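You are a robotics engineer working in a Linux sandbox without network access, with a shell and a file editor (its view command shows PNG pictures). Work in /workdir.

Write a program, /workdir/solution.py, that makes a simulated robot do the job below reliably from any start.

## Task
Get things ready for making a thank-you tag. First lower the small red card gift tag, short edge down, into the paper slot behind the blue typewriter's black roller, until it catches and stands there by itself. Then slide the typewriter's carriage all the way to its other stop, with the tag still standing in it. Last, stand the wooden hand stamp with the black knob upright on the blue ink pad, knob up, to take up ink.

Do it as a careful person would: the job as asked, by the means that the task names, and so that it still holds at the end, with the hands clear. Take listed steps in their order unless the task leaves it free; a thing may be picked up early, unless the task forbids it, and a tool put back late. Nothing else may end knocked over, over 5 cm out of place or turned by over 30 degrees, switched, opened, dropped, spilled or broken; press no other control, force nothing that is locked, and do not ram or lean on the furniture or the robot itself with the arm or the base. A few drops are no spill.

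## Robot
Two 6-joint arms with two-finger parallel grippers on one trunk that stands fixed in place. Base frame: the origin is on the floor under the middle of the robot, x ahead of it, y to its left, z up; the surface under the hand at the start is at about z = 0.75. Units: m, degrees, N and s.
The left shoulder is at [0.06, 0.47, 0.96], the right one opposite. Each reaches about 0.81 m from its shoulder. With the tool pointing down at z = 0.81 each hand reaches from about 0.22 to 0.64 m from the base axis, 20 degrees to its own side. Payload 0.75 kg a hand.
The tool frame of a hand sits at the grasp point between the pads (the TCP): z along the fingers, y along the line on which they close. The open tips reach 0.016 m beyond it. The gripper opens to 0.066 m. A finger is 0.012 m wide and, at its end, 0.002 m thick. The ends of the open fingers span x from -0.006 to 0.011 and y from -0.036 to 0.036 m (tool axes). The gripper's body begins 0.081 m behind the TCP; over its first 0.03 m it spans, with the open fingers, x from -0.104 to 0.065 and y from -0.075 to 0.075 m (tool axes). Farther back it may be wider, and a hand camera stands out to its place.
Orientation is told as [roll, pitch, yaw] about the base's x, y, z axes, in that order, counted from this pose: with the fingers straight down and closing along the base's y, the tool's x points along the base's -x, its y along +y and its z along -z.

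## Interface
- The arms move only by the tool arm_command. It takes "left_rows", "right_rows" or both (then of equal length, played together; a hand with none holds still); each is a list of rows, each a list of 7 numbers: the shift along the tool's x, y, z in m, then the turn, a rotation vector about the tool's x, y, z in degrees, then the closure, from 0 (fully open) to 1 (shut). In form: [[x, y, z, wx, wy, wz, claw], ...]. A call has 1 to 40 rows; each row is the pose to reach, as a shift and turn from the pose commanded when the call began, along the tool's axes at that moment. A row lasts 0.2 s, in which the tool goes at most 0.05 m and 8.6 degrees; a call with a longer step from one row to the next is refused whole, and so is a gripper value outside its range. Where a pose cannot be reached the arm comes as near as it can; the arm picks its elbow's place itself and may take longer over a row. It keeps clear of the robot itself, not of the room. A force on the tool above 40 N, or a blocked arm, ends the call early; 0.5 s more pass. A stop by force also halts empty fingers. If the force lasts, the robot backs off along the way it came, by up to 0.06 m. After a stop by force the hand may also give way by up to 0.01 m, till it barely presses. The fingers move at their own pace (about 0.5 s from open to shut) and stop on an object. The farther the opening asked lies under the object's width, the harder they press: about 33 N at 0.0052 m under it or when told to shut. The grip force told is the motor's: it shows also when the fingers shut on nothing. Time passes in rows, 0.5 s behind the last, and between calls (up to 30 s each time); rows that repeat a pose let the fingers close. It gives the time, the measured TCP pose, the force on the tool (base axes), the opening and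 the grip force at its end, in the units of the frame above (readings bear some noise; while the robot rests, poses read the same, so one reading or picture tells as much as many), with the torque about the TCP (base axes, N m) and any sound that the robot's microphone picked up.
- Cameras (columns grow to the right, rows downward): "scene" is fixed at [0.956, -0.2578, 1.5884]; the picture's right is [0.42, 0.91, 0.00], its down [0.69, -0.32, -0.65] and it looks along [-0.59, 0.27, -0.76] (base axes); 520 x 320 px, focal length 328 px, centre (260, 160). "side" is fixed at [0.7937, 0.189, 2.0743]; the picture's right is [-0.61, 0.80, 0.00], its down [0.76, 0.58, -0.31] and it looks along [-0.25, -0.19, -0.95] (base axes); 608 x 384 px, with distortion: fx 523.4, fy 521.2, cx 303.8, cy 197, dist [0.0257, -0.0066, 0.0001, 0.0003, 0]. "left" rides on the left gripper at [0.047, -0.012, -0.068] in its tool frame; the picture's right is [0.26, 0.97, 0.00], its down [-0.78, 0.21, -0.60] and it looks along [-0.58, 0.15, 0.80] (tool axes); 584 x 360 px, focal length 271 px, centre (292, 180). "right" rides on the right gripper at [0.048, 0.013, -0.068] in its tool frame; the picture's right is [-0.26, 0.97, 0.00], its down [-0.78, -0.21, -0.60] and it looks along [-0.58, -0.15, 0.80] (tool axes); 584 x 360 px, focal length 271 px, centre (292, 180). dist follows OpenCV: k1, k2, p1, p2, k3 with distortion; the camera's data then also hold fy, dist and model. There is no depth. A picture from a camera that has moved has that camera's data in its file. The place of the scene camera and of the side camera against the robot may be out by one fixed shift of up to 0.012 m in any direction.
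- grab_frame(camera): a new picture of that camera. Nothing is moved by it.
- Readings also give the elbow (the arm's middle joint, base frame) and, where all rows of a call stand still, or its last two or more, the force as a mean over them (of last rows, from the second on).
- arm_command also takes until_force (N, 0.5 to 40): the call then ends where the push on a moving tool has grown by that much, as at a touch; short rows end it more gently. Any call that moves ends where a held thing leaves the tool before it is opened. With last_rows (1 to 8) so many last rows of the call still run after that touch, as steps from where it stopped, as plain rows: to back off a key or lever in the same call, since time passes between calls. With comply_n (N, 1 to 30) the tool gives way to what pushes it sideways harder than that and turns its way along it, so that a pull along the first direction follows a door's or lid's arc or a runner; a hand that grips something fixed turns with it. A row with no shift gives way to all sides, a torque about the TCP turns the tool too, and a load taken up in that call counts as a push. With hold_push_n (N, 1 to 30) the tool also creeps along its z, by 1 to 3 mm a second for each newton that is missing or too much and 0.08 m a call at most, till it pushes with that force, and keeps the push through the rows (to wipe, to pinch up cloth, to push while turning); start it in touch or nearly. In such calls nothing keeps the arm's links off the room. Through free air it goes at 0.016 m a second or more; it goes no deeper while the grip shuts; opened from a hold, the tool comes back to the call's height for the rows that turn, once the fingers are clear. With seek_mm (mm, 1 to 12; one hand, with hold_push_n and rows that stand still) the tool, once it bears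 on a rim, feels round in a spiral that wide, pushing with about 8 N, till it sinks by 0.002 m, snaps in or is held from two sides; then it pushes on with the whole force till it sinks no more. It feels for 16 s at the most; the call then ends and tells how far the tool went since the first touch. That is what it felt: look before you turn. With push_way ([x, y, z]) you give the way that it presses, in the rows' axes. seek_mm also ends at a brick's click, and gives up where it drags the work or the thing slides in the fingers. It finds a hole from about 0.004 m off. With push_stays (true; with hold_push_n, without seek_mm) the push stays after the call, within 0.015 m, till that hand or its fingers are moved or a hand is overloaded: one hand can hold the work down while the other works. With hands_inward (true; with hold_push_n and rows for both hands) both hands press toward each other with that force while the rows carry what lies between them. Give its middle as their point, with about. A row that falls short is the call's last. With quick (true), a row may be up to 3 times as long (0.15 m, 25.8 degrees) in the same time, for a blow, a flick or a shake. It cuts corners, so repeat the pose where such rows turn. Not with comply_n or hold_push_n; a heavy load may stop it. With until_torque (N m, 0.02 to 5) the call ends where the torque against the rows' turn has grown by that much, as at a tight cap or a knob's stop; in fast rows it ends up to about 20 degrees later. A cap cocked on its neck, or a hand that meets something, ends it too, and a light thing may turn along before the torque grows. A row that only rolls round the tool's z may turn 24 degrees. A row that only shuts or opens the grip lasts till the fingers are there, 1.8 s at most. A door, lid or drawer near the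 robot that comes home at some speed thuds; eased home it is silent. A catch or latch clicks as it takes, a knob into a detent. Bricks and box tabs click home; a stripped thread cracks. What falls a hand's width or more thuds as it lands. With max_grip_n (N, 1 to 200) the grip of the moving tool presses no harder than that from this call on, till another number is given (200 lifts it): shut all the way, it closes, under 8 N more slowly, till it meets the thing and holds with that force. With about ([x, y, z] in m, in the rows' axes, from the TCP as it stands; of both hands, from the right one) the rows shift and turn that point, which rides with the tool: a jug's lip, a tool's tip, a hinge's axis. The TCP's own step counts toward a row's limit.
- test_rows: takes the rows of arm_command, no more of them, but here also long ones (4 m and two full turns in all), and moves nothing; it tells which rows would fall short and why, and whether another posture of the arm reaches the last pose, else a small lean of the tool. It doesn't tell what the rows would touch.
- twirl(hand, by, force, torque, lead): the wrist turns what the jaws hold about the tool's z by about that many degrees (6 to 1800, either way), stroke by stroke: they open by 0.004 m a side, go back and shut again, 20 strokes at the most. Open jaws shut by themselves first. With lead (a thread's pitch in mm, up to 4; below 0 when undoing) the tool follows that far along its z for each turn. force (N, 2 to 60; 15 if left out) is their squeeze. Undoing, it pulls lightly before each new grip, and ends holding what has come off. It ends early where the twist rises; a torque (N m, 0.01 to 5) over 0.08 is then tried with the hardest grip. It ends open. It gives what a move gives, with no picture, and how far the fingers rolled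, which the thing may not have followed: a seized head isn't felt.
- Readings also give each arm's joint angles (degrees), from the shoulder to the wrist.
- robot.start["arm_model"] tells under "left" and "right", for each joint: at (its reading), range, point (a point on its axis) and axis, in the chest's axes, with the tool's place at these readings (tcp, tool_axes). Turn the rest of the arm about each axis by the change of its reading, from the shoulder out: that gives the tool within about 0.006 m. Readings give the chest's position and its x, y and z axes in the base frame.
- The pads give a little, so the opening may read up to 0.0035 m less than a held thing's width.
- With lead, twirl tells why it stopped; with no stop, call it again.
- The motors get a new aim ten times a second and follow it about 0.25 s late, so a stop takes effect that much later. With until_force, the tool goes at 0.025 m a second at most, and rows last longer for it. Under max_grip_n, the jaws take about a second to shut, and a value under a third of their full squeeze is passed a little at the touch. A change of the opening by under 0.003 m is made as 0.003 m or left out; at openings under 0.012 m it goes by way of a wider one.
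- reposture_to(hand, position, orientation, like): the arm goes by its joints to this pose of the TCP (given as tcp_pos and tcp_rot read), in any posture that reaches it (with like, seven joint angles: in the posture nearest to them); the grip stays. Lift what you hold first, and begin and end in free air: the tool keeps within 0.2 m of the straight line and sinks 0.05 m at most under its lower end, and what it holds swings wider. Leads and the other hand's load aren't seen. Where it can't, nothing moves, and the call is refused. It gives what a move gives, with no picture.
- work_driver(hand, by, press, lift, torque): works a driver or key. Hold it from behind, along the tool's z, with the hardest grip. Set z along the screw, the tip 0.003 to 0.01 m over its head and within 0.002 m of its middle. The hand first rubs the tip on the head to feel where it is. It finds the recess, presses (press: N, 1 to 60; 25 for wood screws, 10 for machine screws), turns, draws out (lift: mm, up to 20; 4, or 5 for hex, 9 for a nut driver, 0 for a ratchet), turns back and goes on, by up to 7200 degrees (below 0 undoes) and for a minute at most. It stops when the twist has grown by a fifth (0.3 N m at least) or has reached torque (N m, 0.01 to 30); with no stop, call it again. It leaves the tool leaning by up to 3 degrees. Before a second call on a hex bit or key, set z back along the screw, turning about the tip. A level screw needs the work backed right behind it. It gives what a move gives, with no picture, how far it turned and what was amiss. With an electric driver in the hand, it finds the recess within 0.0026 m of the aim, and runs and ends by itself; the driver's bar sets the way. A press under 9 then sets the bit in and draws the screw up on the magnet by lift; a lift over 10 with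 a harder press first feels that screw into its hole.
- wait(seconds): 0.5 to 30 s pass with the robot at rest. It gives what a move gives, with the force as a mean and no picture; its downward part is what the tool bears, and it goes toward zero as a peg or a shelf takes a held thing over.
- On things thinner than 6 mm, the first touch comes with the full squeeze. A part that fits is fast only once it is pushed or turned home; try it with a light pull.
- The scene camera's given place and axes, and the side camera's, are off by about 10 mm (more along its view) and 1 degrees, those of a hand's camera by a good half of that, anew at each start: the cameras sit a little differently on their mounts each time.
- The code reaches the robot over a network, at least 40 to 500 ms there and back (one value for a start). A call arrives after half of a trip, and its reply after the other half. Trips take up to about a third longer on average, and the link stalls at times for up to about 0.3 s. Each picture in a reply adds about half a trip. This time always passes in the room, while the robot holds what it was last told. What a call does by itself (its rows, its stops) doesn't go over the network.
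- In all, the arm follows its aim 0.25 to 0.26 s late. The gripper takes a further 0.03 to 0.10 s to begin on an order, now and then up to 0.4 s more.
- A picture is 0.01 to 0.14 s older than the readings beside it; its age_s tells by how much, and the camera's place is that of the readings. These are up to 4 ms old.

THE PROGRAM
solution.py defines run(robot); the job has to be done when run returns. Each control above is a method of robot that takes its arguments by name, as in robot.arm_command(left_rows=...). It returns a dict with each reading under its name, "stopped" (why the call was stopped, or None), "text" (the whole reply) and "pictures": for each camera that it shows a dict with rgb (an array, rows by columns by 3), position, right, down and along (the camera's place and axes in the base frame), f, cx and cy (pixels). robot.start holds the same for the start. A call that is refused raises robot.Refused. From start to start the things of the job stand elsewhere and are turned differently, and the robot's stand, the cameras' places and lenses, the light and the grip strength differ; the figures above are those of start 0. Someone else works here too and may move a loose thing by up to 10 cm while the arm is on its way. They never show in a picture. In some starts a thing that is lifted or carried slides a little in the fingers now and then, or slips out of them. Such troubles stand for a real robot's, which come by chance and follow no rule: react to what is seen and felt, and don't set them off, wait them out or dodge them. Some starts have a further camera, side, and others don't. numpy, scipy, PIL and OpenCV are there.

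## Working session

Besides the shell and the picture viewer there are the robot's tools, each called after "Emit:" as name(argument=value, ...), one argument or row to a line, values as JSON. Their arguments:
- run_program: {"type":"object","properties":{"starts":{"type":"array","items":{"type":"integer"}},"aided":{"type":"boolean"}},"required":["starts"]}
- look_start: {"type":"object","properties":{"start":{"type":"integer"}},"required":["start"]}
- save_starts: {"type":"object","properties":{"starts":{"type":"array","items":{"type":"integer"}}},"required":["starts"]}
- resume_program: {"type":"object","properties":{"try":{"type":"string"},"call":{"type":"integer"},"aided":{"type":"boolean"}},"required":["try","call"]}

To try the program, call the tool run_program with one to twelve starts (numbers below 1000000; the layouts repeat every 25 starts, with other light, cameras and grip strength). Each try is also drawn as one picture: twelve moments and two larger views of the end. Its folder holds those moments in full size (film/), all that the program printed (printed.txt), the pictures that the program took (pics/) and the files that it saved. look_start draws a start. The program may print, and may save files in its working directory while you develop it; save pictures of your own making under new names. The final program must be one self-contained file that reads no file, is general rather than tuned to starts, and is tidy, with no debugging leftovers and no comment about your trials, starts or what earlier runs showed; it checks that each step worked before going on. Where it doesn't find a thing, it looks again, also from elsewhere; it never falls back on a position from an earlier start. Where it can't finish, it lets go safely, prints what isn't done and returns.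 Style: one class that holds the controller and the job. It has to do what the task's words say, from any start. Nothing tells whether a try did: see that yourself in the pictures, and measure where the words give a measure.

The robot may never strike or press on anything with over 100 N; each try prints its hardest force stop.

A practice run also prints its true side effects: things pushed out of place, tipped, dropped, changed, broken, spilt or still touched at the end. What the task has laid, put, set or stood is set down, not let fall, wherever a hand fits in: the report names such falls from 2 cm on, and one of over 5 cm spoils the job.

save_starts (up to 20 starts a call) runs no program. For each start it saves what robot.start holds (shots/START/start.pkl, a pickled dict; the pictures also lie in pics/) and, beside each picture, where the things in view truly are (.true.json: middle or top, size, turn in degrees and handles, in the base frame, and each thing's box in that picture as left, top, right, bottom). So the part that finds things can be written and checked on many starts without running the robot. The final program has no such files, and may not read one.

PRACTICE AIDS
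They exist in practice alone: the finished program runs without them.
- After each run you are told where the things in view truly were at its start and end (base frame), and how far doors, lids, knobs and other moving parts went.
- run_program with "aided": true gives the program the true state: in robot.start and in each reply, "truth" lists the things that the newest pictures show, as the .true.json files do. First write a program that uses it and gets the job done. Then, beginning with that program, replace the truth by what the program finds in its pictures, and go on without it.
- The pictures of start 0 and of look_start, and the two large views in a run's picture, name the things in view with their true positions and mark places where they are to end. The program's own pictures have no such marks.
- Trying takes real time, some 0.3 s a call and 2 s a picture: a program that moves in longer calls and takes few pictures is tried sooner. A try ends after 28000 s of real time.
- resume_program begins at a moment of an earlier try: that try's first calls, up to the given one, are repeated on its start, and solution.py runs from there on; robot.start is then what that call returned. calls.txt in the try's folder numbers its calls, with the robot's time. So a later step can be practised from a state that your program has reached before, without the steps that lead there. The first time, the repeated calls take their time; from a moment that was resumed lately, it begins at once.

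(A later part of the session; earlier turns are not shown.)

```bash
cd /workdir && awk '/STEP ink_stamp/,0' runs/027_start36/log.txt | grep -E "PLAN|stamp|TROU|grip|swing|TEXT" | cut -c1-150 | head -40; grep -c "" runs/027_start36/log.txt; for r in runs/027*; do echo $r $(grep -E "refi (tag|stamp).*err" $r/log.txt | awk '{m=0; for(i=5;i<=10;i++){a=$i<0?-$i:$i; if(a>m)m=a}; if(m>M[$2])M[$2]=m} END{print "tag",M["tag"],"stamp",M["stamp"]}'); done
```

```text
STEP ink_stamp
l swing   452   288  1000 | e  -4.9   3.2  -6.3 1.6 | q    25     9    91     1    74    -0 | lag -0.06  0.12  0.91 -0.10  0.54  0.21 | F   -14     7 
l swing   379   382  1000 | e   3.4  -2.2 -10.1 1.4 | q    16     4   100     1    88     0 | lag  0.31  1.98 -0.34 -0.18 -0.32  0.10 | F    16    -5 
   refi stamp      0.99 412.7 381.3 748.0 rot  -0.4   0.3 -174.3 | q   0.5  -0.1  -0.2  -1.4  -1.8   1.5 | h  -0.1   3.5   0.6  -0.0   0.8  -0.4
PLAN 0.09 22.4 (0, '   15     2   100     1    80   -11')
l swing   408   380   986 | e   0.0   0.0   0.0 0.0 | q    15     3   100     1    80   -11 | lag  0.20  1.59  0.72 -0.09  0.37  0.40 | F     1    -1 
l grip 0.044 0.0441 0.1 F    -2     0    -5 
   refi stamp      0.93 411.7 381.0 748.5 rot  -0.4   0.2 -173.9 | q   0.4  -0.1  -0.3  -1.4  -1.7   1.5 | h   0.1   3.4   1.8  -0.1   0.6  -0.3
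   refi stamp      0.96 413.7 379.7 749.0 rot  -0.3   0.1 -174.3 | q   0.4   0.2  -0.7  -1.4  -1.6   1.4 | h  -0.0   3.0   3.1  -0.1   0.5  -0.3
   refi stamp      0.94 414.5 379.4 749.1 rot  -0.4   0.2 -174.2 | q   0.4   0.4  -1.0  -1.5  -1.4   1.4 | h  -0.0   2.7   3.9  -0.0   0.5  -0.3
l grip 0 0.023 29.9 F    -2     2     7 
   refi stamp      0.93 412.4 382.3 946.6 rot  -1.2   0.9 -173.2 err   0.6   0.7  -2.1  -0.8   0.1   0.8 | q   0.4   0.4  -1.0  -1.5  -1.4   1.4 | h  
l swing   415   379  1000 | e  -2.5  -0.0  -3.7 0.5 | q    14     2   100     2    80   -12 | lag  0.19 -0.01  0.73 -0.16 -0.26  0.27 | F   -10     2 
l grip 0.044 0.0441 0.1 F     5    -2     0 
TROUBLE Trouble('there is no clear way to the pad with the stamp held like this') ['ink_stamp', 'set_stamp', 'plan_setting']
REGROUP Trouble('there is no clear way to the pad with the stamp held like this')
l swing   380   420  1000 | e   1.0  -1.7  -8.4 1.9 | q     9    -4   108     2    80     7 | lag  0.11  1.71 -0.25  0.24  0.27 -0.56 | F    15    -3 
r swing   380  -420  1000 | e  -1.3  -1.0  -7.4 1.4 | q     9    -4   108    -1    80     8 | lag -0.17  0.94  0.42  0.05  0.02 -0.24 | F     3     0 
   refi stamp      0.86 412.3 379.7 749.1 rot  -0.9  -0.2 -174.7 | q  -7.7   3.4 -10.8  -0.9   0.0  -0.5 | h 
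   refi stamp      0.93 414.7 382.8 749.0 rot  -1.3   0.2 -170.8 | q   6.4   9.2   0.4   0.6  -0.2   0.3 | h 
l swing   454   286  1000 | e  -4.1   4.2  -6.1 1.7 | q    25     9    92     1    74     0 | lag -0.23  0.15  0.83 -0.10  0.54  0.50 | F   -14     8 
l swing   381   384  1000 | e   3.4  -1.6 -10.5 1.2 | q    15     3   101     1    87    -0 | lag  0.20  1.88 -0.17 -0.14 -0.51 -0.04 | F    16    -4 
   refi stamp      0.95 416.2 378.7 748.9 rot  -1.1   0.7 -174.9 | q   0.5   0.6  -1.3  -1.6  -1.4   1.4 | h  -0.4   1.3   1.8  -0.1   0.8  -0.2
PLAN 0.09 32.2 (-20, '   14    21    76     2   105     3')
l swing   439   371   995 | e   0.0   0.0   0.0 0.0 | q    14    21    77     2   104     3 | lag  0.23  0.08  1.05 -0.28 -0.49 -0.05 | F   -19     5 
l grip 0.044 0.0441 0.0 F   -17     4    -7 
   refi stamp      1.00 414.4 378.5 749.2 rot  -0.9   0.3 -175.1 | q   0.5   0.6  -1.3  -1.6  -1.4   1.4 | h  -1.0   1.2   2.1  -0.1   0.7  -0.2
   refi stamp      0.94 415.2 378.2 749.2 rot  -0.9   0.2 -174.6 | q   0.5   0.6  -1.3  -1.6  -1.4   1.4 | h  -1.1   1.1   2.4  -0.1   0.6  -0.2
   refi stamp      0.93 415.5 377.5 749.3 rot  -0.8   0.2 -174.3 | q   0.5   0.7  -1.4  -1.6  -1.3   1.4 | h  -1.3   1.1   3.0  -0.2   0.7  -0.2
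l grip 0 0.0234 30.0 F    -3     0     6 
   refi stamp      0.98 442.8 372.4 946.3 rot  -0.7   0.7 -174.3 err  -0.7  -0.6  -1.4   0.4   0.1   0.4 | q   0.5   0.7  -1.4  -1.6  -1.3   1.4 | h  
l swing   536   270   977 | e   0.0   0.0   0.0 0.0 | q    19    21    78    11    69   150 | lag -0.31  2.22  0.49  0.39  0.26 -0.39 | F     6    -2 
   refi stamp      0.97 532.4 271.3 923.3 rot  -0.9   3.0 -29.8 err  -0.7  -0.6  -1.5   0.4   0.0   0.3 | q   0.5   0.7  -1.4  -1.6  -1.3   1.4 | h  -
   refi stamp      0.94 534.5 269.6 850.2 rot  -0.1   0.4 -29.7 err  -0.7  -0.6  -1.4   0.4   0.0   0.2 | q   0.5   0.7  -1.4  -1.6  -1.3   1.4 | h  -
   refi stamp      0.98 543.7 258.1 811.9 rot  -0.5   0.5 -29.6 err  -0.7  -0.6  -1.5   0.5   0.0   0.3 | q   0.4   0.7  -1.5  -1.5  -1.3   1.3 | h  -
   refi stamp      1.00 551.6 247.6 775.7 rot   0.0   0.5 -29.9 err  -0.6  -0.6  -1.6   0.5   0.0   0.3 | q   0.4   0.7  -1.4  -1.5  -1.3   1.3 | h  -
l grip 0.044 0.0441 0.1 F    -4     1    -1 
l swing   453   286  1000 | e   1.8  -0.1 -15.2 2.1 | q    24    11    91     2    73    -1 | lag -0.12  2.15 -0.20  0.07  0.13  0.36 | F    14    -5 
l swing   453   286  1000 | e   0.6   0.6 -16.3 2.4 | q    25    11    91     2    73    -1 | lag -0.19  2.13  0.00  0.22  0.25 -0.51 | F    16    -7 
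   refi stamp      0.98 554.1 248.6 764.3 rot   0.3   0.3 -30.2 | q   0.3   0.6  -1.3  -1.5  -1.2   1.3 | h   0.0   0.2   2.0   0.0   0.7  -0.3
300
runs/027_start26 tag 4.8 stamp rot
runs/027_start27 tag 4.2 stamp rot
runs/027_start28 tag 2.4 stamp rot
runs/027_start29 tag 4.0 stamp rot
runs/027_start30 tag 7.2 stamp rot
runs/027_start31 tag 2.4 stamp rot
runs/027_start32 tag 2.1 stamp rot
runs/027_start33 tag 2.9 stamp rot
runs/027_start34 tag 7.8 stamp rot
runs/027_start35 tag 5.7 stamp rot
runs/027_start36 tag 2.8 stamp rot
runs/027_start37 tag 6.3 stamp rot
```

```bash
cd /workdir; ls; cat build.sh; cat solution.py; wc -l src/*.py; ls runs | tail -5
```

```text
build.sh
dev
pics
runs
shots
solution.py
src
src_v1
src_v2
start0
view
#!/bin/bash
cd /workdir; cat src/p0_head.py src/p1_vis.py src/p2_models.py src/p3_core.py src/p4_job.py > src/sol.py
import sys; sys.path.insert(0,'/workdir/dev')
from dbg import run
   118 src/ctl.py
    58 src/p0_head.py
   223 src/p1_vis.py
   196 src/p2_models.py
   363 src/p3_core.py
   472 src/p4_job.py
  1312 src/sol.py
  2742 total
027_start33
027_start34
027_start35
027_start36
027_start37
```

```bash
cd /workdir; cat src/p0_head.py src/p1_vis.py
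```

```text
"""Stands a gift tag in a typewriter, slides the carriage across and stands a stamp on its ink pad.

The things are found by fitting their shapes to the cameras' pictures. The same fits tell how far the hands
truly lie from their readings, so each grasp and each setting down is aimed by what a hand's camera just saw.
"""
from contextlib import suppress
from copy import copy
from functools import lru_cache
from types import SimpleNamespace

import cv2
import numpy as np
from scipy.ndimage import distance_transform_edt, map_coordinates
from scipy.spatial import ConvexHull
from scipy.spatial.transform import Rotation

TABLE, DARK, BLUE, WHITE, RED, NAVY, WOOD, OTHER = range(8)
EDGE_NOISE = 0.8  # pixels

HANDS = ("left", "right")
CARRIER = {"tag": "right", "stamp": "left"}
TRIES = 6
TOOL_DOWN = np.diag([-1.0, 1.0, -1.0])
FULL_OPENING = 0.066
JOINTS = [0, 1, 3, 4, 5, 6]  # the readings that belong to real joints
JOINT_DOUBT = (1.5, 1, 1.2, 3, 2.5, 3)  # degrees by which they may be off
FINGER_MIDDLE = (0.003, 0, 0)
JOINT_PLAY = ((-0.2, 0.1, -0.25, -0.3, -0.3, -0.15), (0.2, 2.1, 1.0, 0.1, 0.3, 0.2))  # degrees: rising, falling
PLAY_RANGE = np.array([0.2, 1.0, 0.8, 0.6, 0.5, 0.3])
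JOINT_GIVE = np.array([0.38, 0.07, 0.08, 0.3, 0.45, 1.6])  # degrees for each N m
JOINT_ROOM = np.array([(10, 10, 38, 12, 6, 12), (-10, -10, -12, -12, -6, -12)])  # degrees kept from the limits

TABLE_TOP = 0.75
POT_HEIGHT = 0.0687
SLOT_FLOOR, SLOT_LIP, SLOT_MOUTH = 0.083, 0.123, -0.001
SAFE_HEIGHT = 1.0  # the tool clears everything on the table here
TRAVEL = 0.09
ROLLER_END = (-0.022, -0.156, 0.104)
TAG_HALF = 0.05
KNOB_HEIGHT = 0.055
KNOB_OPENING = 0.044
PAD_HEIGHT = 0.015
PAD_SPOTS = [(x, y) for x in (0, 0.013, -0.013) for y in (0, 0.013, -0.013)]
TURNS = np.radians(np.arange(0, 360, 15))
KNOB_TILTS = (0, 20, -20, 35, -35, -43, -50)  # degrees; below 0 the hand's camera is on the upper side
SLIDES = {"tag": np.array([6, 0.6, 6, 1.2, 1.2, 10]),  # mm and degrees by which a thing may slide in the fingers
          "stamp": np.array([6, 1.5, 6, 6, 12, 12])}
LOOKOUTS = {"left": [(0.35, 0.25), (0.55, 0.25), (0.35, 0.42), (0.55, 0.42), (0.25, 0.15), (0.62, 0.12)],
            "right": [(0.52, -0.33), (0.42, -0.12), (0.4, -0.4), (0.6, -0.2), (0.55, -0.48)]}

NEEDED = {"typewriter": 0.75, "carriage": 0.65, "tag": 0.65, "stamp": 0.52, "pad": 0.6}  # share of the outline

# For each thing: its patches as (colour, height, radius), where they lie along its x, after how many degrees it
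# looks the same again, and the heights at which it may rest.
CLUES = {"typewriter": ([(BLUE, 0.07, 0.1)], -0.11, 360, [0]),
         "tag": ([(RED, 0.0, 0.03)], 0.0, 360, [POT_HEIGHT, 0]),
         "stamp": ([(WOOD, 0.015, 0.025), (DARK, 0.055, 0.014)], 0.0, 180, [0, PAD_HEIGHT]),
         "pad": ([(NAVY, 0.015, 0.04)], 0.0, 180, [0])}


# ---------------------------------------------------------------- geometry

def unit(v):
    v = np.asarray(v, float)
    return v / np.linalg.norm(v, axis=-1, keepdims=True)


def pose(position=(0, 0, 0), turn=(0, 0, 0)):
    """A 4 x 4 pose from a position and a rotation vector (radians) or matrix."""
    turn = np.asarray(turn, float)
    result = np.eye(4)
    result[:3, :3] = turn if turn.ndim == 2 else cv2.Rodrigues(turn)[0]
    result[:3, 3] = position
    return result


def inverse(frame):
    return pose(-frame[:3, :3].T @ frame[:3, 3], frame[:3, :3].T)


def apply(frame, points):
    return np.asarray(points, float) @ frame[:3, :3].T + frame[:3, 3]


def box(x, y, z, bevel=0.0):
    """The corners of a box over three ranges, with its edges bevelled."""
    low, high = np.sort([x, y, z], axis=1).T
    signs = np.array([[a, b, c] for a in (-1, 1) for b in (-1, 1) for c in (-1, 1)])
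    inner = (low + high) / 2 + signs * ((high - low) / 2 - bevel)
    return np.vstack([inner + signs * bevel * axis for axis in np.eye(3)]) if bevel else inner


def turned(axis, centre, profile, sides=16):
    """Points of a round body about a frame axis, from (place along it, radius) pairs."""
    angles = np.arange(sides) * 2 * np.pi / sides
    return np.vstack([np.insert(np.c_[np.cos(angles), np.sin(angles)] * radius + centre, axis, along, axis=1)
                      for along, radius in profile])


def shape(parts):
    """A model made of convex parts, each given as (points, colour)."""
    edges, normals, planes, starts, edge_part, faces = [], [], [], [], [], []
    for number, (corners, _) in enumerate(parts):
        hull = ConvexHull(corners)
        for face, (triangle, beside) in enumerate(zip(hull.simplices, hull.neighbors)):
            for k, other in enumerate(beside):
                pair = hull.equations[[face, other], :3]
                if other > face and pair[0] @ pair[1] < 0.9999:
                    a, b = corners[np.delete(triangle, k)]
                    cuts = np.linspace(a, b, int(np.linalg.norm(b - a) / 0.015) + 2)
                    for piece in zip(cuts, cuts[1:]):
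                        edges.append(piece)
                        normals.append(pair)
                        edge_part.append(number)
        starts.append(sum(map(len, planes)))
        planes.append(np.unique(hull.equations.round(6), axis=0))
        faces.extend(corners[hull.simplices])
    return SimpleNamespace(edges=np.array(edges), normals=np.array(normals), edge_part=np.array(edge_part),
                           planes=np.vstack(planes), starts=np.array(starts), faces=faces,
                           colours=np.array([colour for _, colour in parts]))


def cast(model, origin, rays):
    """How far along each ray the model is hit, and the colour there."""
    slope = (rays @ model.planes[:, :3].T).astype(np.float32)
    slope[slope == 0] = 1e-12
    reach = -(model.planes[:, :3] @ origin + model.planes[:, 3]).astype(np.float32) / slope
    enter = np.maximum.reduceat(np.where(slope < 0, reach, -np.inf), model.starts, axis=1)
    leave = np.minimum.reduceat(np.where(slope > 0, reach, np.inf), model.starts, axis=1)
    depth = np.where((0 < enter) & (enter < leave), enter, np.inf)
    return depth.min(axis=1), model.colours[depth.argmin(axis=1)]


def skin(model, spacing):
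    """Points all over a model's surface."""
    points = []
    for face in model.faces:
        count = int(np.linalg.norm(face - np.roll(face, 1, axis=0), axis=1).max() / spacing) + 1
        i, j = np.triu_indices(count + 1)
        points.append(np.c_[i, j - i, count - j] @ face / count)
    points = np.vstack(points)
    return points[np.unique((points / spacing).round(), axis=0, return_index=True)[1]]


def distance_to(points, cell=0.003):
    """A function that tells how near some other points come to these, up to about 0.04 m."""
    low = points.min(axis=0) - 14 * cell
    cells = np.rint((points - low) / cell).astype(int)
    free = np.ones(cells.max(axis=0) + 15, bool)
    free[tuple(cells.T)] = False
    field = distance_transform_edt(free, cell)
    return lambda others: map_coordinates(field, (others - low).T / cell, order=0, mode="nearest").min()


# ---------------------------------------------------------------- pictures

def ramp(value, low, high):
    return np.clip((value - low) / (high - low), 0, 1)


def colour_maps(rgb):
    """For each colour of the models, how well each pixel fits it (0 to 1)."""
    r, g, b = cv2.GaussianBlur(rgb.astype(np.float32), (0, 0), 0.7).transpose(2, 0, 1)
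    glare, clipped = ramp(np.minimum(r, g), 235, 250) * ramp(g - b, 2, 10), r > 250
    table = (g > 1.15 * b) & (r > 0.95 * g) & (r < 1.35 * g) & (g > 90) & ~clipped
    if table.mean() > 0.02:  # the table's known tint tells the camera's colour cast
        r = r * np.clip(1.094 * np.median(g[table] / r[table]), 0.9, 1.1)
        b = b * np.clip(0.705 * np.median(g[table] / b[table]), 0.87, 1.15) ** 0.5
    top = np.maximum(np.maximum(r, g), b)
    scale = top + 25
    light = np.clip(np.percentile(top, 85), 130, 255)
    maps = np.zeros((8,) + top.shape, np.float32)
    maps[RED] = ramp((r - g - 0.9 * np.abs(g - b)) / scale, 0.10, 0.22) * ramp(top, 50, 90)
    maps[NAVY] = ramp((b - g - 1.2 * np.abs(g - r)) / scale, 0.04, 0.16)
    maps[BLUE] = ramp((np.minimum(g, b + 10) - r) / scale, 0.03, 0.13) * (1 - maps[NAVY])
    warm = ramp((r - b) / scale, 0.08, 0.2) * ramp(top / light, 0.25, 0.4) * (1 - maps[RED])
    redness = np.log((r + 5) / (g + 5)) - 0.4 * np.log((g + 5) / (b + 5))
    plain = (warm > 0.8) & ~clipped
    maps[WOOD] = warm * ramp(redness - (np.median(redness[plain]) if plain.any() else 0), 0.015, 0.14)
    maps[WHITE] = (ramp(np.minimum(np.minimum(r, g), b) / light, 0.55, 0.77) * (1 - maps[BLUE])
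                   * (1 - ramp((r - b) / scale, 0.12, 0.22)))
    maps[DARK] = (1 - ramp(top / light, 0.3, 0.85)) * (1 - maps[[BLUE, NAVY, RED]].max(axis=0))
    maps[TABLE] = np.maximum(warm - maps[WOOD], glare) * (1 - maps[DARK] / 3)
    return maps


def make_view(picture):
    """A picture without lens distortion, with its colour maps and its camera's stated pose."""
    rgb, f, centre = np.asarray(picture["rgb"]), picture["f"], (picture["cx"] - 0.5, picture["cy"] - 0.5)
    if picture.get("dist") is not None:
        lens = np.array([[f, 0, centre[0]], [0, picture.get("fy", f), centre[1]], [0, 0, 1]])
        plain = np.array([[f, 0, centre[0]], [0, f, centre[1]], [0, 0, 1]])
        rgb = cv2.undistort(rgb, lens, np.asarray(picture["dist"], float), None, plain)
    axes = Rotation.from_matrix(np.column_stack([picture[k] for k in ("right", "down", "along")])).as_matrix()
    return SimpleNamespace(rgb=rgb.astype(np.float32), maps=colour_maps(rgb), f=f, centre=np.array(centre),
                           size=np.array(rgb.shape[1::-1]), stated=pose(picture["position"], axes))


def project(view, points):
    """Pixels of points given in the camera's frame."""
    return points[..., :2] / np.maximum(points[..., 2:], 1e-3) * view.f + view.centre


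def rays_at(view, pixels):
    return np.c_[(pixels - view.centre) / view.f, np.ones(len(pixels))]


def in_picture(view, pixels, margin=2):
    return ((pixels > margin) & (pixels < view.size - 1 - margin)).all(axis=-1)


def see(view, scene, pixels):
    """Depth and colour at these pixels of a scene: a list of (model, pose in the camera's frame)."""
    rays = rays_at(view, pixels)
    depth, colour = np.full(len(rays), np.inf), np.full(len(rays), TABLE)
    for model, frame in scene:
        hit, tint = cast(model, inverse(frame)[:3, 3], rays @ frame[:3, :3])
        colour = np.where(hit < depth, tint, colour)
        depth = np.minimum(hit, depth)
    return depth, colour


def outline(view, model, frame, scene, count):
    """Up to so many points on those borders of a model that show as a change of colour."""
    eye = inverse(frame)[:3, 3]
    ends = model.edges
    facing = np.einsum("efk,ek->ef", model.normals, eye - ends[:, 0]) > 0
    seen = apply(frame, ends)
    pixels = project(view, seen)
    chosen = np.flatnonzero((facing[:, 0] != facing[:, 1]) & (seen[..., 2] > 0.01).all(axis=1)
                            & in_picture(view, pixels).any(axis=1))
    length = np.linalg.norm(pixels[chosen, 0] - pixels[chosen, 1], axis=1)
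    total = np.cumsum(length)
    spacing = max(1.5, length.sum() / (2 * count))
    marks = np.arange(spacing / 2, length.sum(), spacing)
    index = np.searchsorted(total, marks)
    edge, share = chosen[index], ((total[index] - marks) / length[index])[:, None]
    points = ends[edge, 0] * share + ends[edge, 1] * (1 - share)
    seen = apply(frame, points)
    pixels = project(view, seen)
    along = project(view, apply(frame, points + 1e-4 * unit(ends[edge, 1] - ends[edge, 0]))) - pixels
    out = unit(along[:, ::-1] * [1, -1] + 1e-12)
    outward = project(view, apply(frame, points + 1e-4 * model.normals[edge].sum(axis=1))) - pixels
    out *= np.where((out * outward).sum(axis=1) < 0, -1, 1)[:, None]
    keep = np.flatnonzero(in_picture(view, pixels, 4) & (seen[:, 2] > 0.02))
    inside = model.colours[model.edge_part[edge]]
    probes = pixels[keep] + np.array([-0.3, -2, 0.8, 2.5])[:, None, None] * out[keep]
    depth, colour = (a.reshape(4, -1) for a in see(view, scene, probes.reshape(-1, 2)))
    good = ((colour[:2] == inside[keep]).all(axis=0) & (colour[2] == colour[3]) & (colour[2] != inside[keep])
            & (colour != OTHER).all(axis=0) & (depth[2] > seen[keep, 2] - 0.004))
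    keep = keep[good]
    keys = inside[keep] == WHITE  # they count for less, since they would fit as well one key farther along
    weight = np.where(keys, min(1, (0.6 * (~keys).sum() + 5) / (keys.sum() + 1)), 1)
    return SimpleNamespace(points=points[keep], pixels=pixels[keep], out=out[keep], inside=inside[keep],
                           outside=colour[2][good], slack=np.maximum(1.5, 0.0007 * view.f / seen[keep, 2]),
                           weight=weight / max(weight.sum(), 1))


def contrast(view, line, pixels):
    """How much more the pixels (any number for each outline point) look like its inside than its outside."""
    x, y = np.moveaxis(np.clip(np.rint(pixels), 0, view.size - 1).astype(int), -1, 0)
    return view.maps[line.inside, y, x] - view.maps[line.outside, y, x]


def find_edges(view, line, reach):
    """For each outline point: how far outward the picture's border lies (pixels), and how clear it is."""
    steps = np.arange(-reach - 3, reach + 4)
    pixels = line.pixels + steps[:, None, None] * line.out
    profile = contrast(view, line, pixels)
    count = 2 * reach + 1
    drop = sum(profile[3 - k:3 - k + count] - profile[3 + k:3 + k + count] for k in (1, 2, 3)) / 6
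    drop *= in_picture(view, pixels[3:-3])
    best = (drop - 0.15 * np.abs(steps[3:-3, None]) / reach).argmax(axis=0)
    clear = drop[best, np.arange(len(best))]
    near = np.arange(-2.5, 2.6, 0.5)
    pixels = line.pixels + (best - reach + near[:, None])[..., None] * line.out
    tint = np.stack([map_coordinates(view.rgb[..., c], [pixels[..., 1], pixels[..., 0]], order=1, mode="nearest")
                     for c in range(3)], axis=-1)
    slope = np.maximum((np.diff(tint, axis=0) * (tint[-1] - tint[0])).sum(axis=-1), 0) ** 2 + 1e-6
    return best - reach + (slope * (near[:-1, None] + 0.25)).sum(axis=0) / slope.sum(axis=0), clear
```

```bash
cd /workdir; cat src/p2_models.py
```

```text
def best_shift(view, line, pixels, radius):
    """The shift of an outline's pixels at which it fits the picture best, and how well it fits there."""
    step = max(1.0, radius / 14)
    steps = np.arange(-radius, radius + step / 2, step)
    shifts = np.stack(np.meshgrid(steps, steps), axis=-1).reshape(-1, 1, 2)
    probe = (1 + 0.8 * step) * line.out
    moved = pixels + shifts
    fits = (contrast(view, line, moved - probe) - contrast(view, line, moved + probe)) * in_picture(view, moved)
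    scores = fits @ line.weight / 2 - 0.03 * np.linalg.norm(shifts[:, 0], axis=1) / radius
    return shifts[scores.argmax(), 0], scores.max()


def patches(view, eye, clues, count=3):
    """Places over the table where patches of colour show; a clue is (colour, height, radius)."""
    x, y = np.meshgrid(np.arange(0.1, 0.9, 0.004), np.arange(-0.75, 0.75, 0.004))
    strength = np.ones(x.shape)
    for colour, height, radius in clues:
        points = apply(inverse(eye), np.stack([x, y, np.full(x.shape, TABLE_TOP + height)], axis=-1))
        plan = cv2.remap(view.maps[colour], project(view, points).astype(np.float32), None, cv2.INTER_LINEAR)
        near, wide = (cv2.GaussianBlur(plan, (0, 0), size * radius / 0.004) for size in (0.6, 1.5))
        strength *= np.maximum(near - wide, 0) ** (1 / len(clues))
    peaks = (strength == cv2.dilate(strength, np.ones((15, 15)))) & (strength > 0.04)
    return np.c_[x[peaks], y[peaks]][np.argsort(-strength[peaks])[:count]]


# ---------------------------------------------------------------- the things' shapes (mm)

def model_of(parts):
    return shape([(np.asarray(points, float) / 1000, colour) for points, colour in parts])


def typewriter_model():
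    """Origin on the table under the slot's middle; the keys lie toward -x."""
    parts = [(box((-256.3, 13.3), (-147.8, 147.8), (0, 18), 2), BLUE),
             (np.vstack([box((-153.9, -41.6), (-144.6, 144.6), (5, 69.8), 3),
                         box((-122.9, -41.6), (-144.6, 144.6), (5, 86.8), 3)]), BLUE),
             (box((-43.6, 12), (-129.3, 129.3), (5, 70.3)), DARK),
             ([[-52, 14, 93], [-52, -14, 93], [-100, 45, 93], [-100, -45, 93], [-112, 0, 93], [-80, 0, 90]], OTHER),
             (box((-253, -234), (-72, 72), (18, 38)), OTHER)]
    for side in (1, -1):
        cheek = (side * 133.5, side * 148)
        parts.append((np.vstack([box((-254.6, -153.9), cheek, (5, 30.8), 2),
                                 box((-158.9, -153.9), cheek, (5, 64.8), 2)]), BLUE))
    for row, keys in enumerate((10, 10, 9, 7)):
        for key in range(keys):
            centre, top = (-158 - 21 * row, 112.3 - 11.2 * row - 22.5 * key), 71 - 9 * row
            parts.append((turned(2, centre, [(top - 0.5, 7.6), (top, 7.6)], 12), WHITE))
    return model_of(parts)


def carriage_model():
    """In the typewriter's frame: rail, roller, paper slot, return lever, end plates and roller knobs."""
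    parts = [(box((-37.5, 11.7), (-144.6, 144.6), (76.6, 82.2)), DARK),
             (turned(1, (-22, 99.9), [(-124.8, 13), (-122.3, 15.2), (122.3, 15.2), (124.8, 13)], 24), DARK),
             ([[x, y, z] for y in (-100, 100) for x, z in ((-8.9, 107.3), (5.6, 123.6), (5, 83), (-5, 83))], DARK),
             ([[x, y, z] for y in (126, 134) for x, z in ((-108, 120), (-108, 128), (-15, 120), (-15, 112))], OTHER),
             (box((-140, -107), (127, 133), (112, 134)), OTHER)]
    knob = ((141, 10.8), (143, 12.8), (160, 12.8), (162, 10.8))
    for side in (1, -1):
        parts.append((box((-36.6, 10.9), (side * 131.6, side * 139.5), (82.2, 114.8), 1), BLUE))
        parts.append((turned(1, (-22, 99.9), [(side * y, radius) for y, radius in knob]), DARK))
    return model_of(parts)


def tag_model():
    """Origin in the middle; the end with the cut corners lies toward +x."""
    return model_of([([[x, side * y, z] for side in (1, -1) for z in (-0.6, 0.6)
                       for x, y in ((-50, 25), (35, 25), (50, 12))], RED)])


def stamp_model():
    return model_of([(box((-28, 28), (-13, 13), (0, 3.5)), OTHER),
                     (box((-30, 30), (-14.8, 14.8), (3.5, 18), 1.5), WOOD),
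                     (turned(2, (0, 0), [(18, 6.8), (40.5, 5.5)], 20), DARK),
                     (turned(2, (0, 0), [(40.5, 5.5), (55, 13.9), (68, 9.1)], 20), DARK)])


def pad_model():
    return model_of([(box((-50, 50), (-37.5, 37.5), (0, 13.5), 3), DARK),
                     (box((-44.8, 44.8), (-32.2, 32.2), (13, 15)), NAVY)])


@lru_cache
def gripper_model(width, colour=OTHER):
    """In the tool's frame: both fingers with their roots, and the body."""
    finger = np.array([[side * x, y, z] for side in (1, -1)
                       for x, y, z in ((5.3, 0.5, 16), (5.3, 1.7, 16), (21.4, 4.6, -40), (18, 23, -40))])
    root = np.vstack([turned(1, (15, -52.4), [(4.4, 11.1), (24.3, 11.1)], 12), box((-30, 20), (6, 24.3), (-80, -45)),
                      [[-21.4, 5.6, -40], [-18, 23, -40]]])
    parts = [((points + [0, 500 * width, 0]) * [1, side, 1], tint)
             for side in (1, -1) for points, tint in ((finger, colour), (root, OTHER))]
    return model_of(parts + [(box((-104, 65), (-75, 75), (-111, -81)), OTHER),
                             (box((20, 75), (-38, 38), (-100, -78)), OTHER),
                             (box((-45, 60), (-45, 45), (-220, -111)), OTHER)])


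@lru_cache
def hand_skin():
    """Points on the open gripper and round its camera, in the tool's frame."""
    camera = model_of([(box((32, 62), (-27, 27), (-83, -55), 6), OTHER)])
    return np.vstack([skin(model, 0.008) for model in (gripper_model(KNOB_OPENING), camera)])


@lru_cache
def stamp_skin():
    return skin(stamp_model(), 0.008)


@lru_cache
def room_by_typewriter(travel):
    """Like distance_to, in the typewriter's frame, with the carriage so far along and the tag standing in it."""
    tag = apply(pose((0, 0, SLOT_FLOOR + TAG_HALF), (0, np.pi / 2, 0)), skin(tag_model(), 0.003))
    carried = np.vstack([skin(carriage_model(), 0.003), tag]) + (0, travel, 0)
    return distance_to(np.vstack([skin(typewriter_model(), 0.003), carried]))


@lru_cache
def overhang_costs():
    """For each turn of the stamp on the pad and each spot: the cost of coming near the rim of the felt."""
    sides = np.abs([np.cos(TURNS), np.sin(TURNS)]).T @ [[0.028, 0.013], [0.013, 0.028]]
    margin = ((0.045, 0.032) - sides[:, None] - np.abs(PAD_SPOTS)).min(axis=2)
    return np.where(margin > 0, 1500 * np.maximum(0.01 - margin, 0), np.inf) + 600 * np.linalg.norm(PAD_SPOTS, axis=1)


# ---------------------------------------------------------------- arms

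def turn_of(frame):
    return Rotation.from_matrix(frame[:3, :3]).as_rotvec()


def upright(x, y, height, yaw):
    return pose([x, y, TABLE_TOP + height], [0, 0, yaw])


def heading(azimuth, tilt):
    """The direction that leans from straight down by tilt toward azimuth (degrees)."""
    azimuth, tilt = np.radians([azimuth, tilt])
    return np.array([np.cos(azimuth) * np.sin(tilt), np.sin(azimuth) * np.sin(tilt), -np.cos(tilt)])


def aiming(position, along, closing):
    """A tool pose from the direction of its fingers and the line on which they close."""
    z = unit(along)
    x = unit(np.cross(closing, z))
    return pose(position, np.column_stack([x, np.cross(z, x), z]))


def between(a, b, share):
    return pose(share * (b[:3, 3] - a[:3, 3])) @ a @ pose(turn=share * turn_of(inverse(a) @ b))


def gap(a, b):
    """Distance (m) and angle (degrees) between two poses."""
    return np.linalg.norm(a[:3, 3] - b[:3, 3]), np.degrees(np.linalg.norm(turn_of(inverse(a) @ b)))


def swing_cost(angles, others):
    return 0.04 * np.abs(angles - others).sum(axis=-1)


def frame_from(position, axes):
    return pose(position, Rotation.from_matrix(np.transpose(axes)).as_matrix())


def make_arm(model, chest):
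    return SimpleNamespace(at=np.array(model["at"])[JOINTS], limits=np.array(model["range"])[JOINTS].T,
                           points=apply(chest, model["point"])[JOINTS],
                           axes=unit(np.array(model["axis"])[JOINTS]) @ chest[:3, :3].T,
                           tool=chest @ frame_from(model["tcp"], model["tool_axes"]),
                           play=np.array(JOINT_PLAY), claw=0.0, way_in=None)


def forward(arm, angles):
    """The tool's pose at these joint angles, and a point on each joint's axis with its direction."""
    frame, points, axes = np.eye(4), [], []
    for point, axis, angle in zip(arm.points, arm.axes, np.radians(angles - arm.at)):
        points.append(apply(frame, point))
        axes.append(frame[:3, :3] @ axis)
        turn = cv2.Rodrigues(axis * angle)[0]
        frame = frame @ pose(point - turn @ point, turn)
    return frame @ arm.tool, np.array(points), np.array(axes)


def solve(arm, goal, angles):
    """Joint angles near the given ones that come closest to a tool pose, and whether they reach it."""
    for _ in range(40):
        tool, points, axes = forward(arm, angles)
        miss = np.r_[goal[:3, 3] - tool[:3, 3], 0.2 * turn_of(goal @ inverse(tool))]
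        if np.linalg.norm(miss) < 2e-5:
            break
        slopes = np.vstack([np.cross(axes, tool[:3, 3] - points).T, 0.2 * axes.T])
        step = np.degrees(np.linalg.solve(slopes.T @ slopes + 1e-5 * np.eye(6), slopes.T @ miss))
        angles = np.clip(angles + step * min(1, 25 / np.abs(step).max()), *arm.limits)
    return angles, np.linalg.norm(miss) < 1e-3
```

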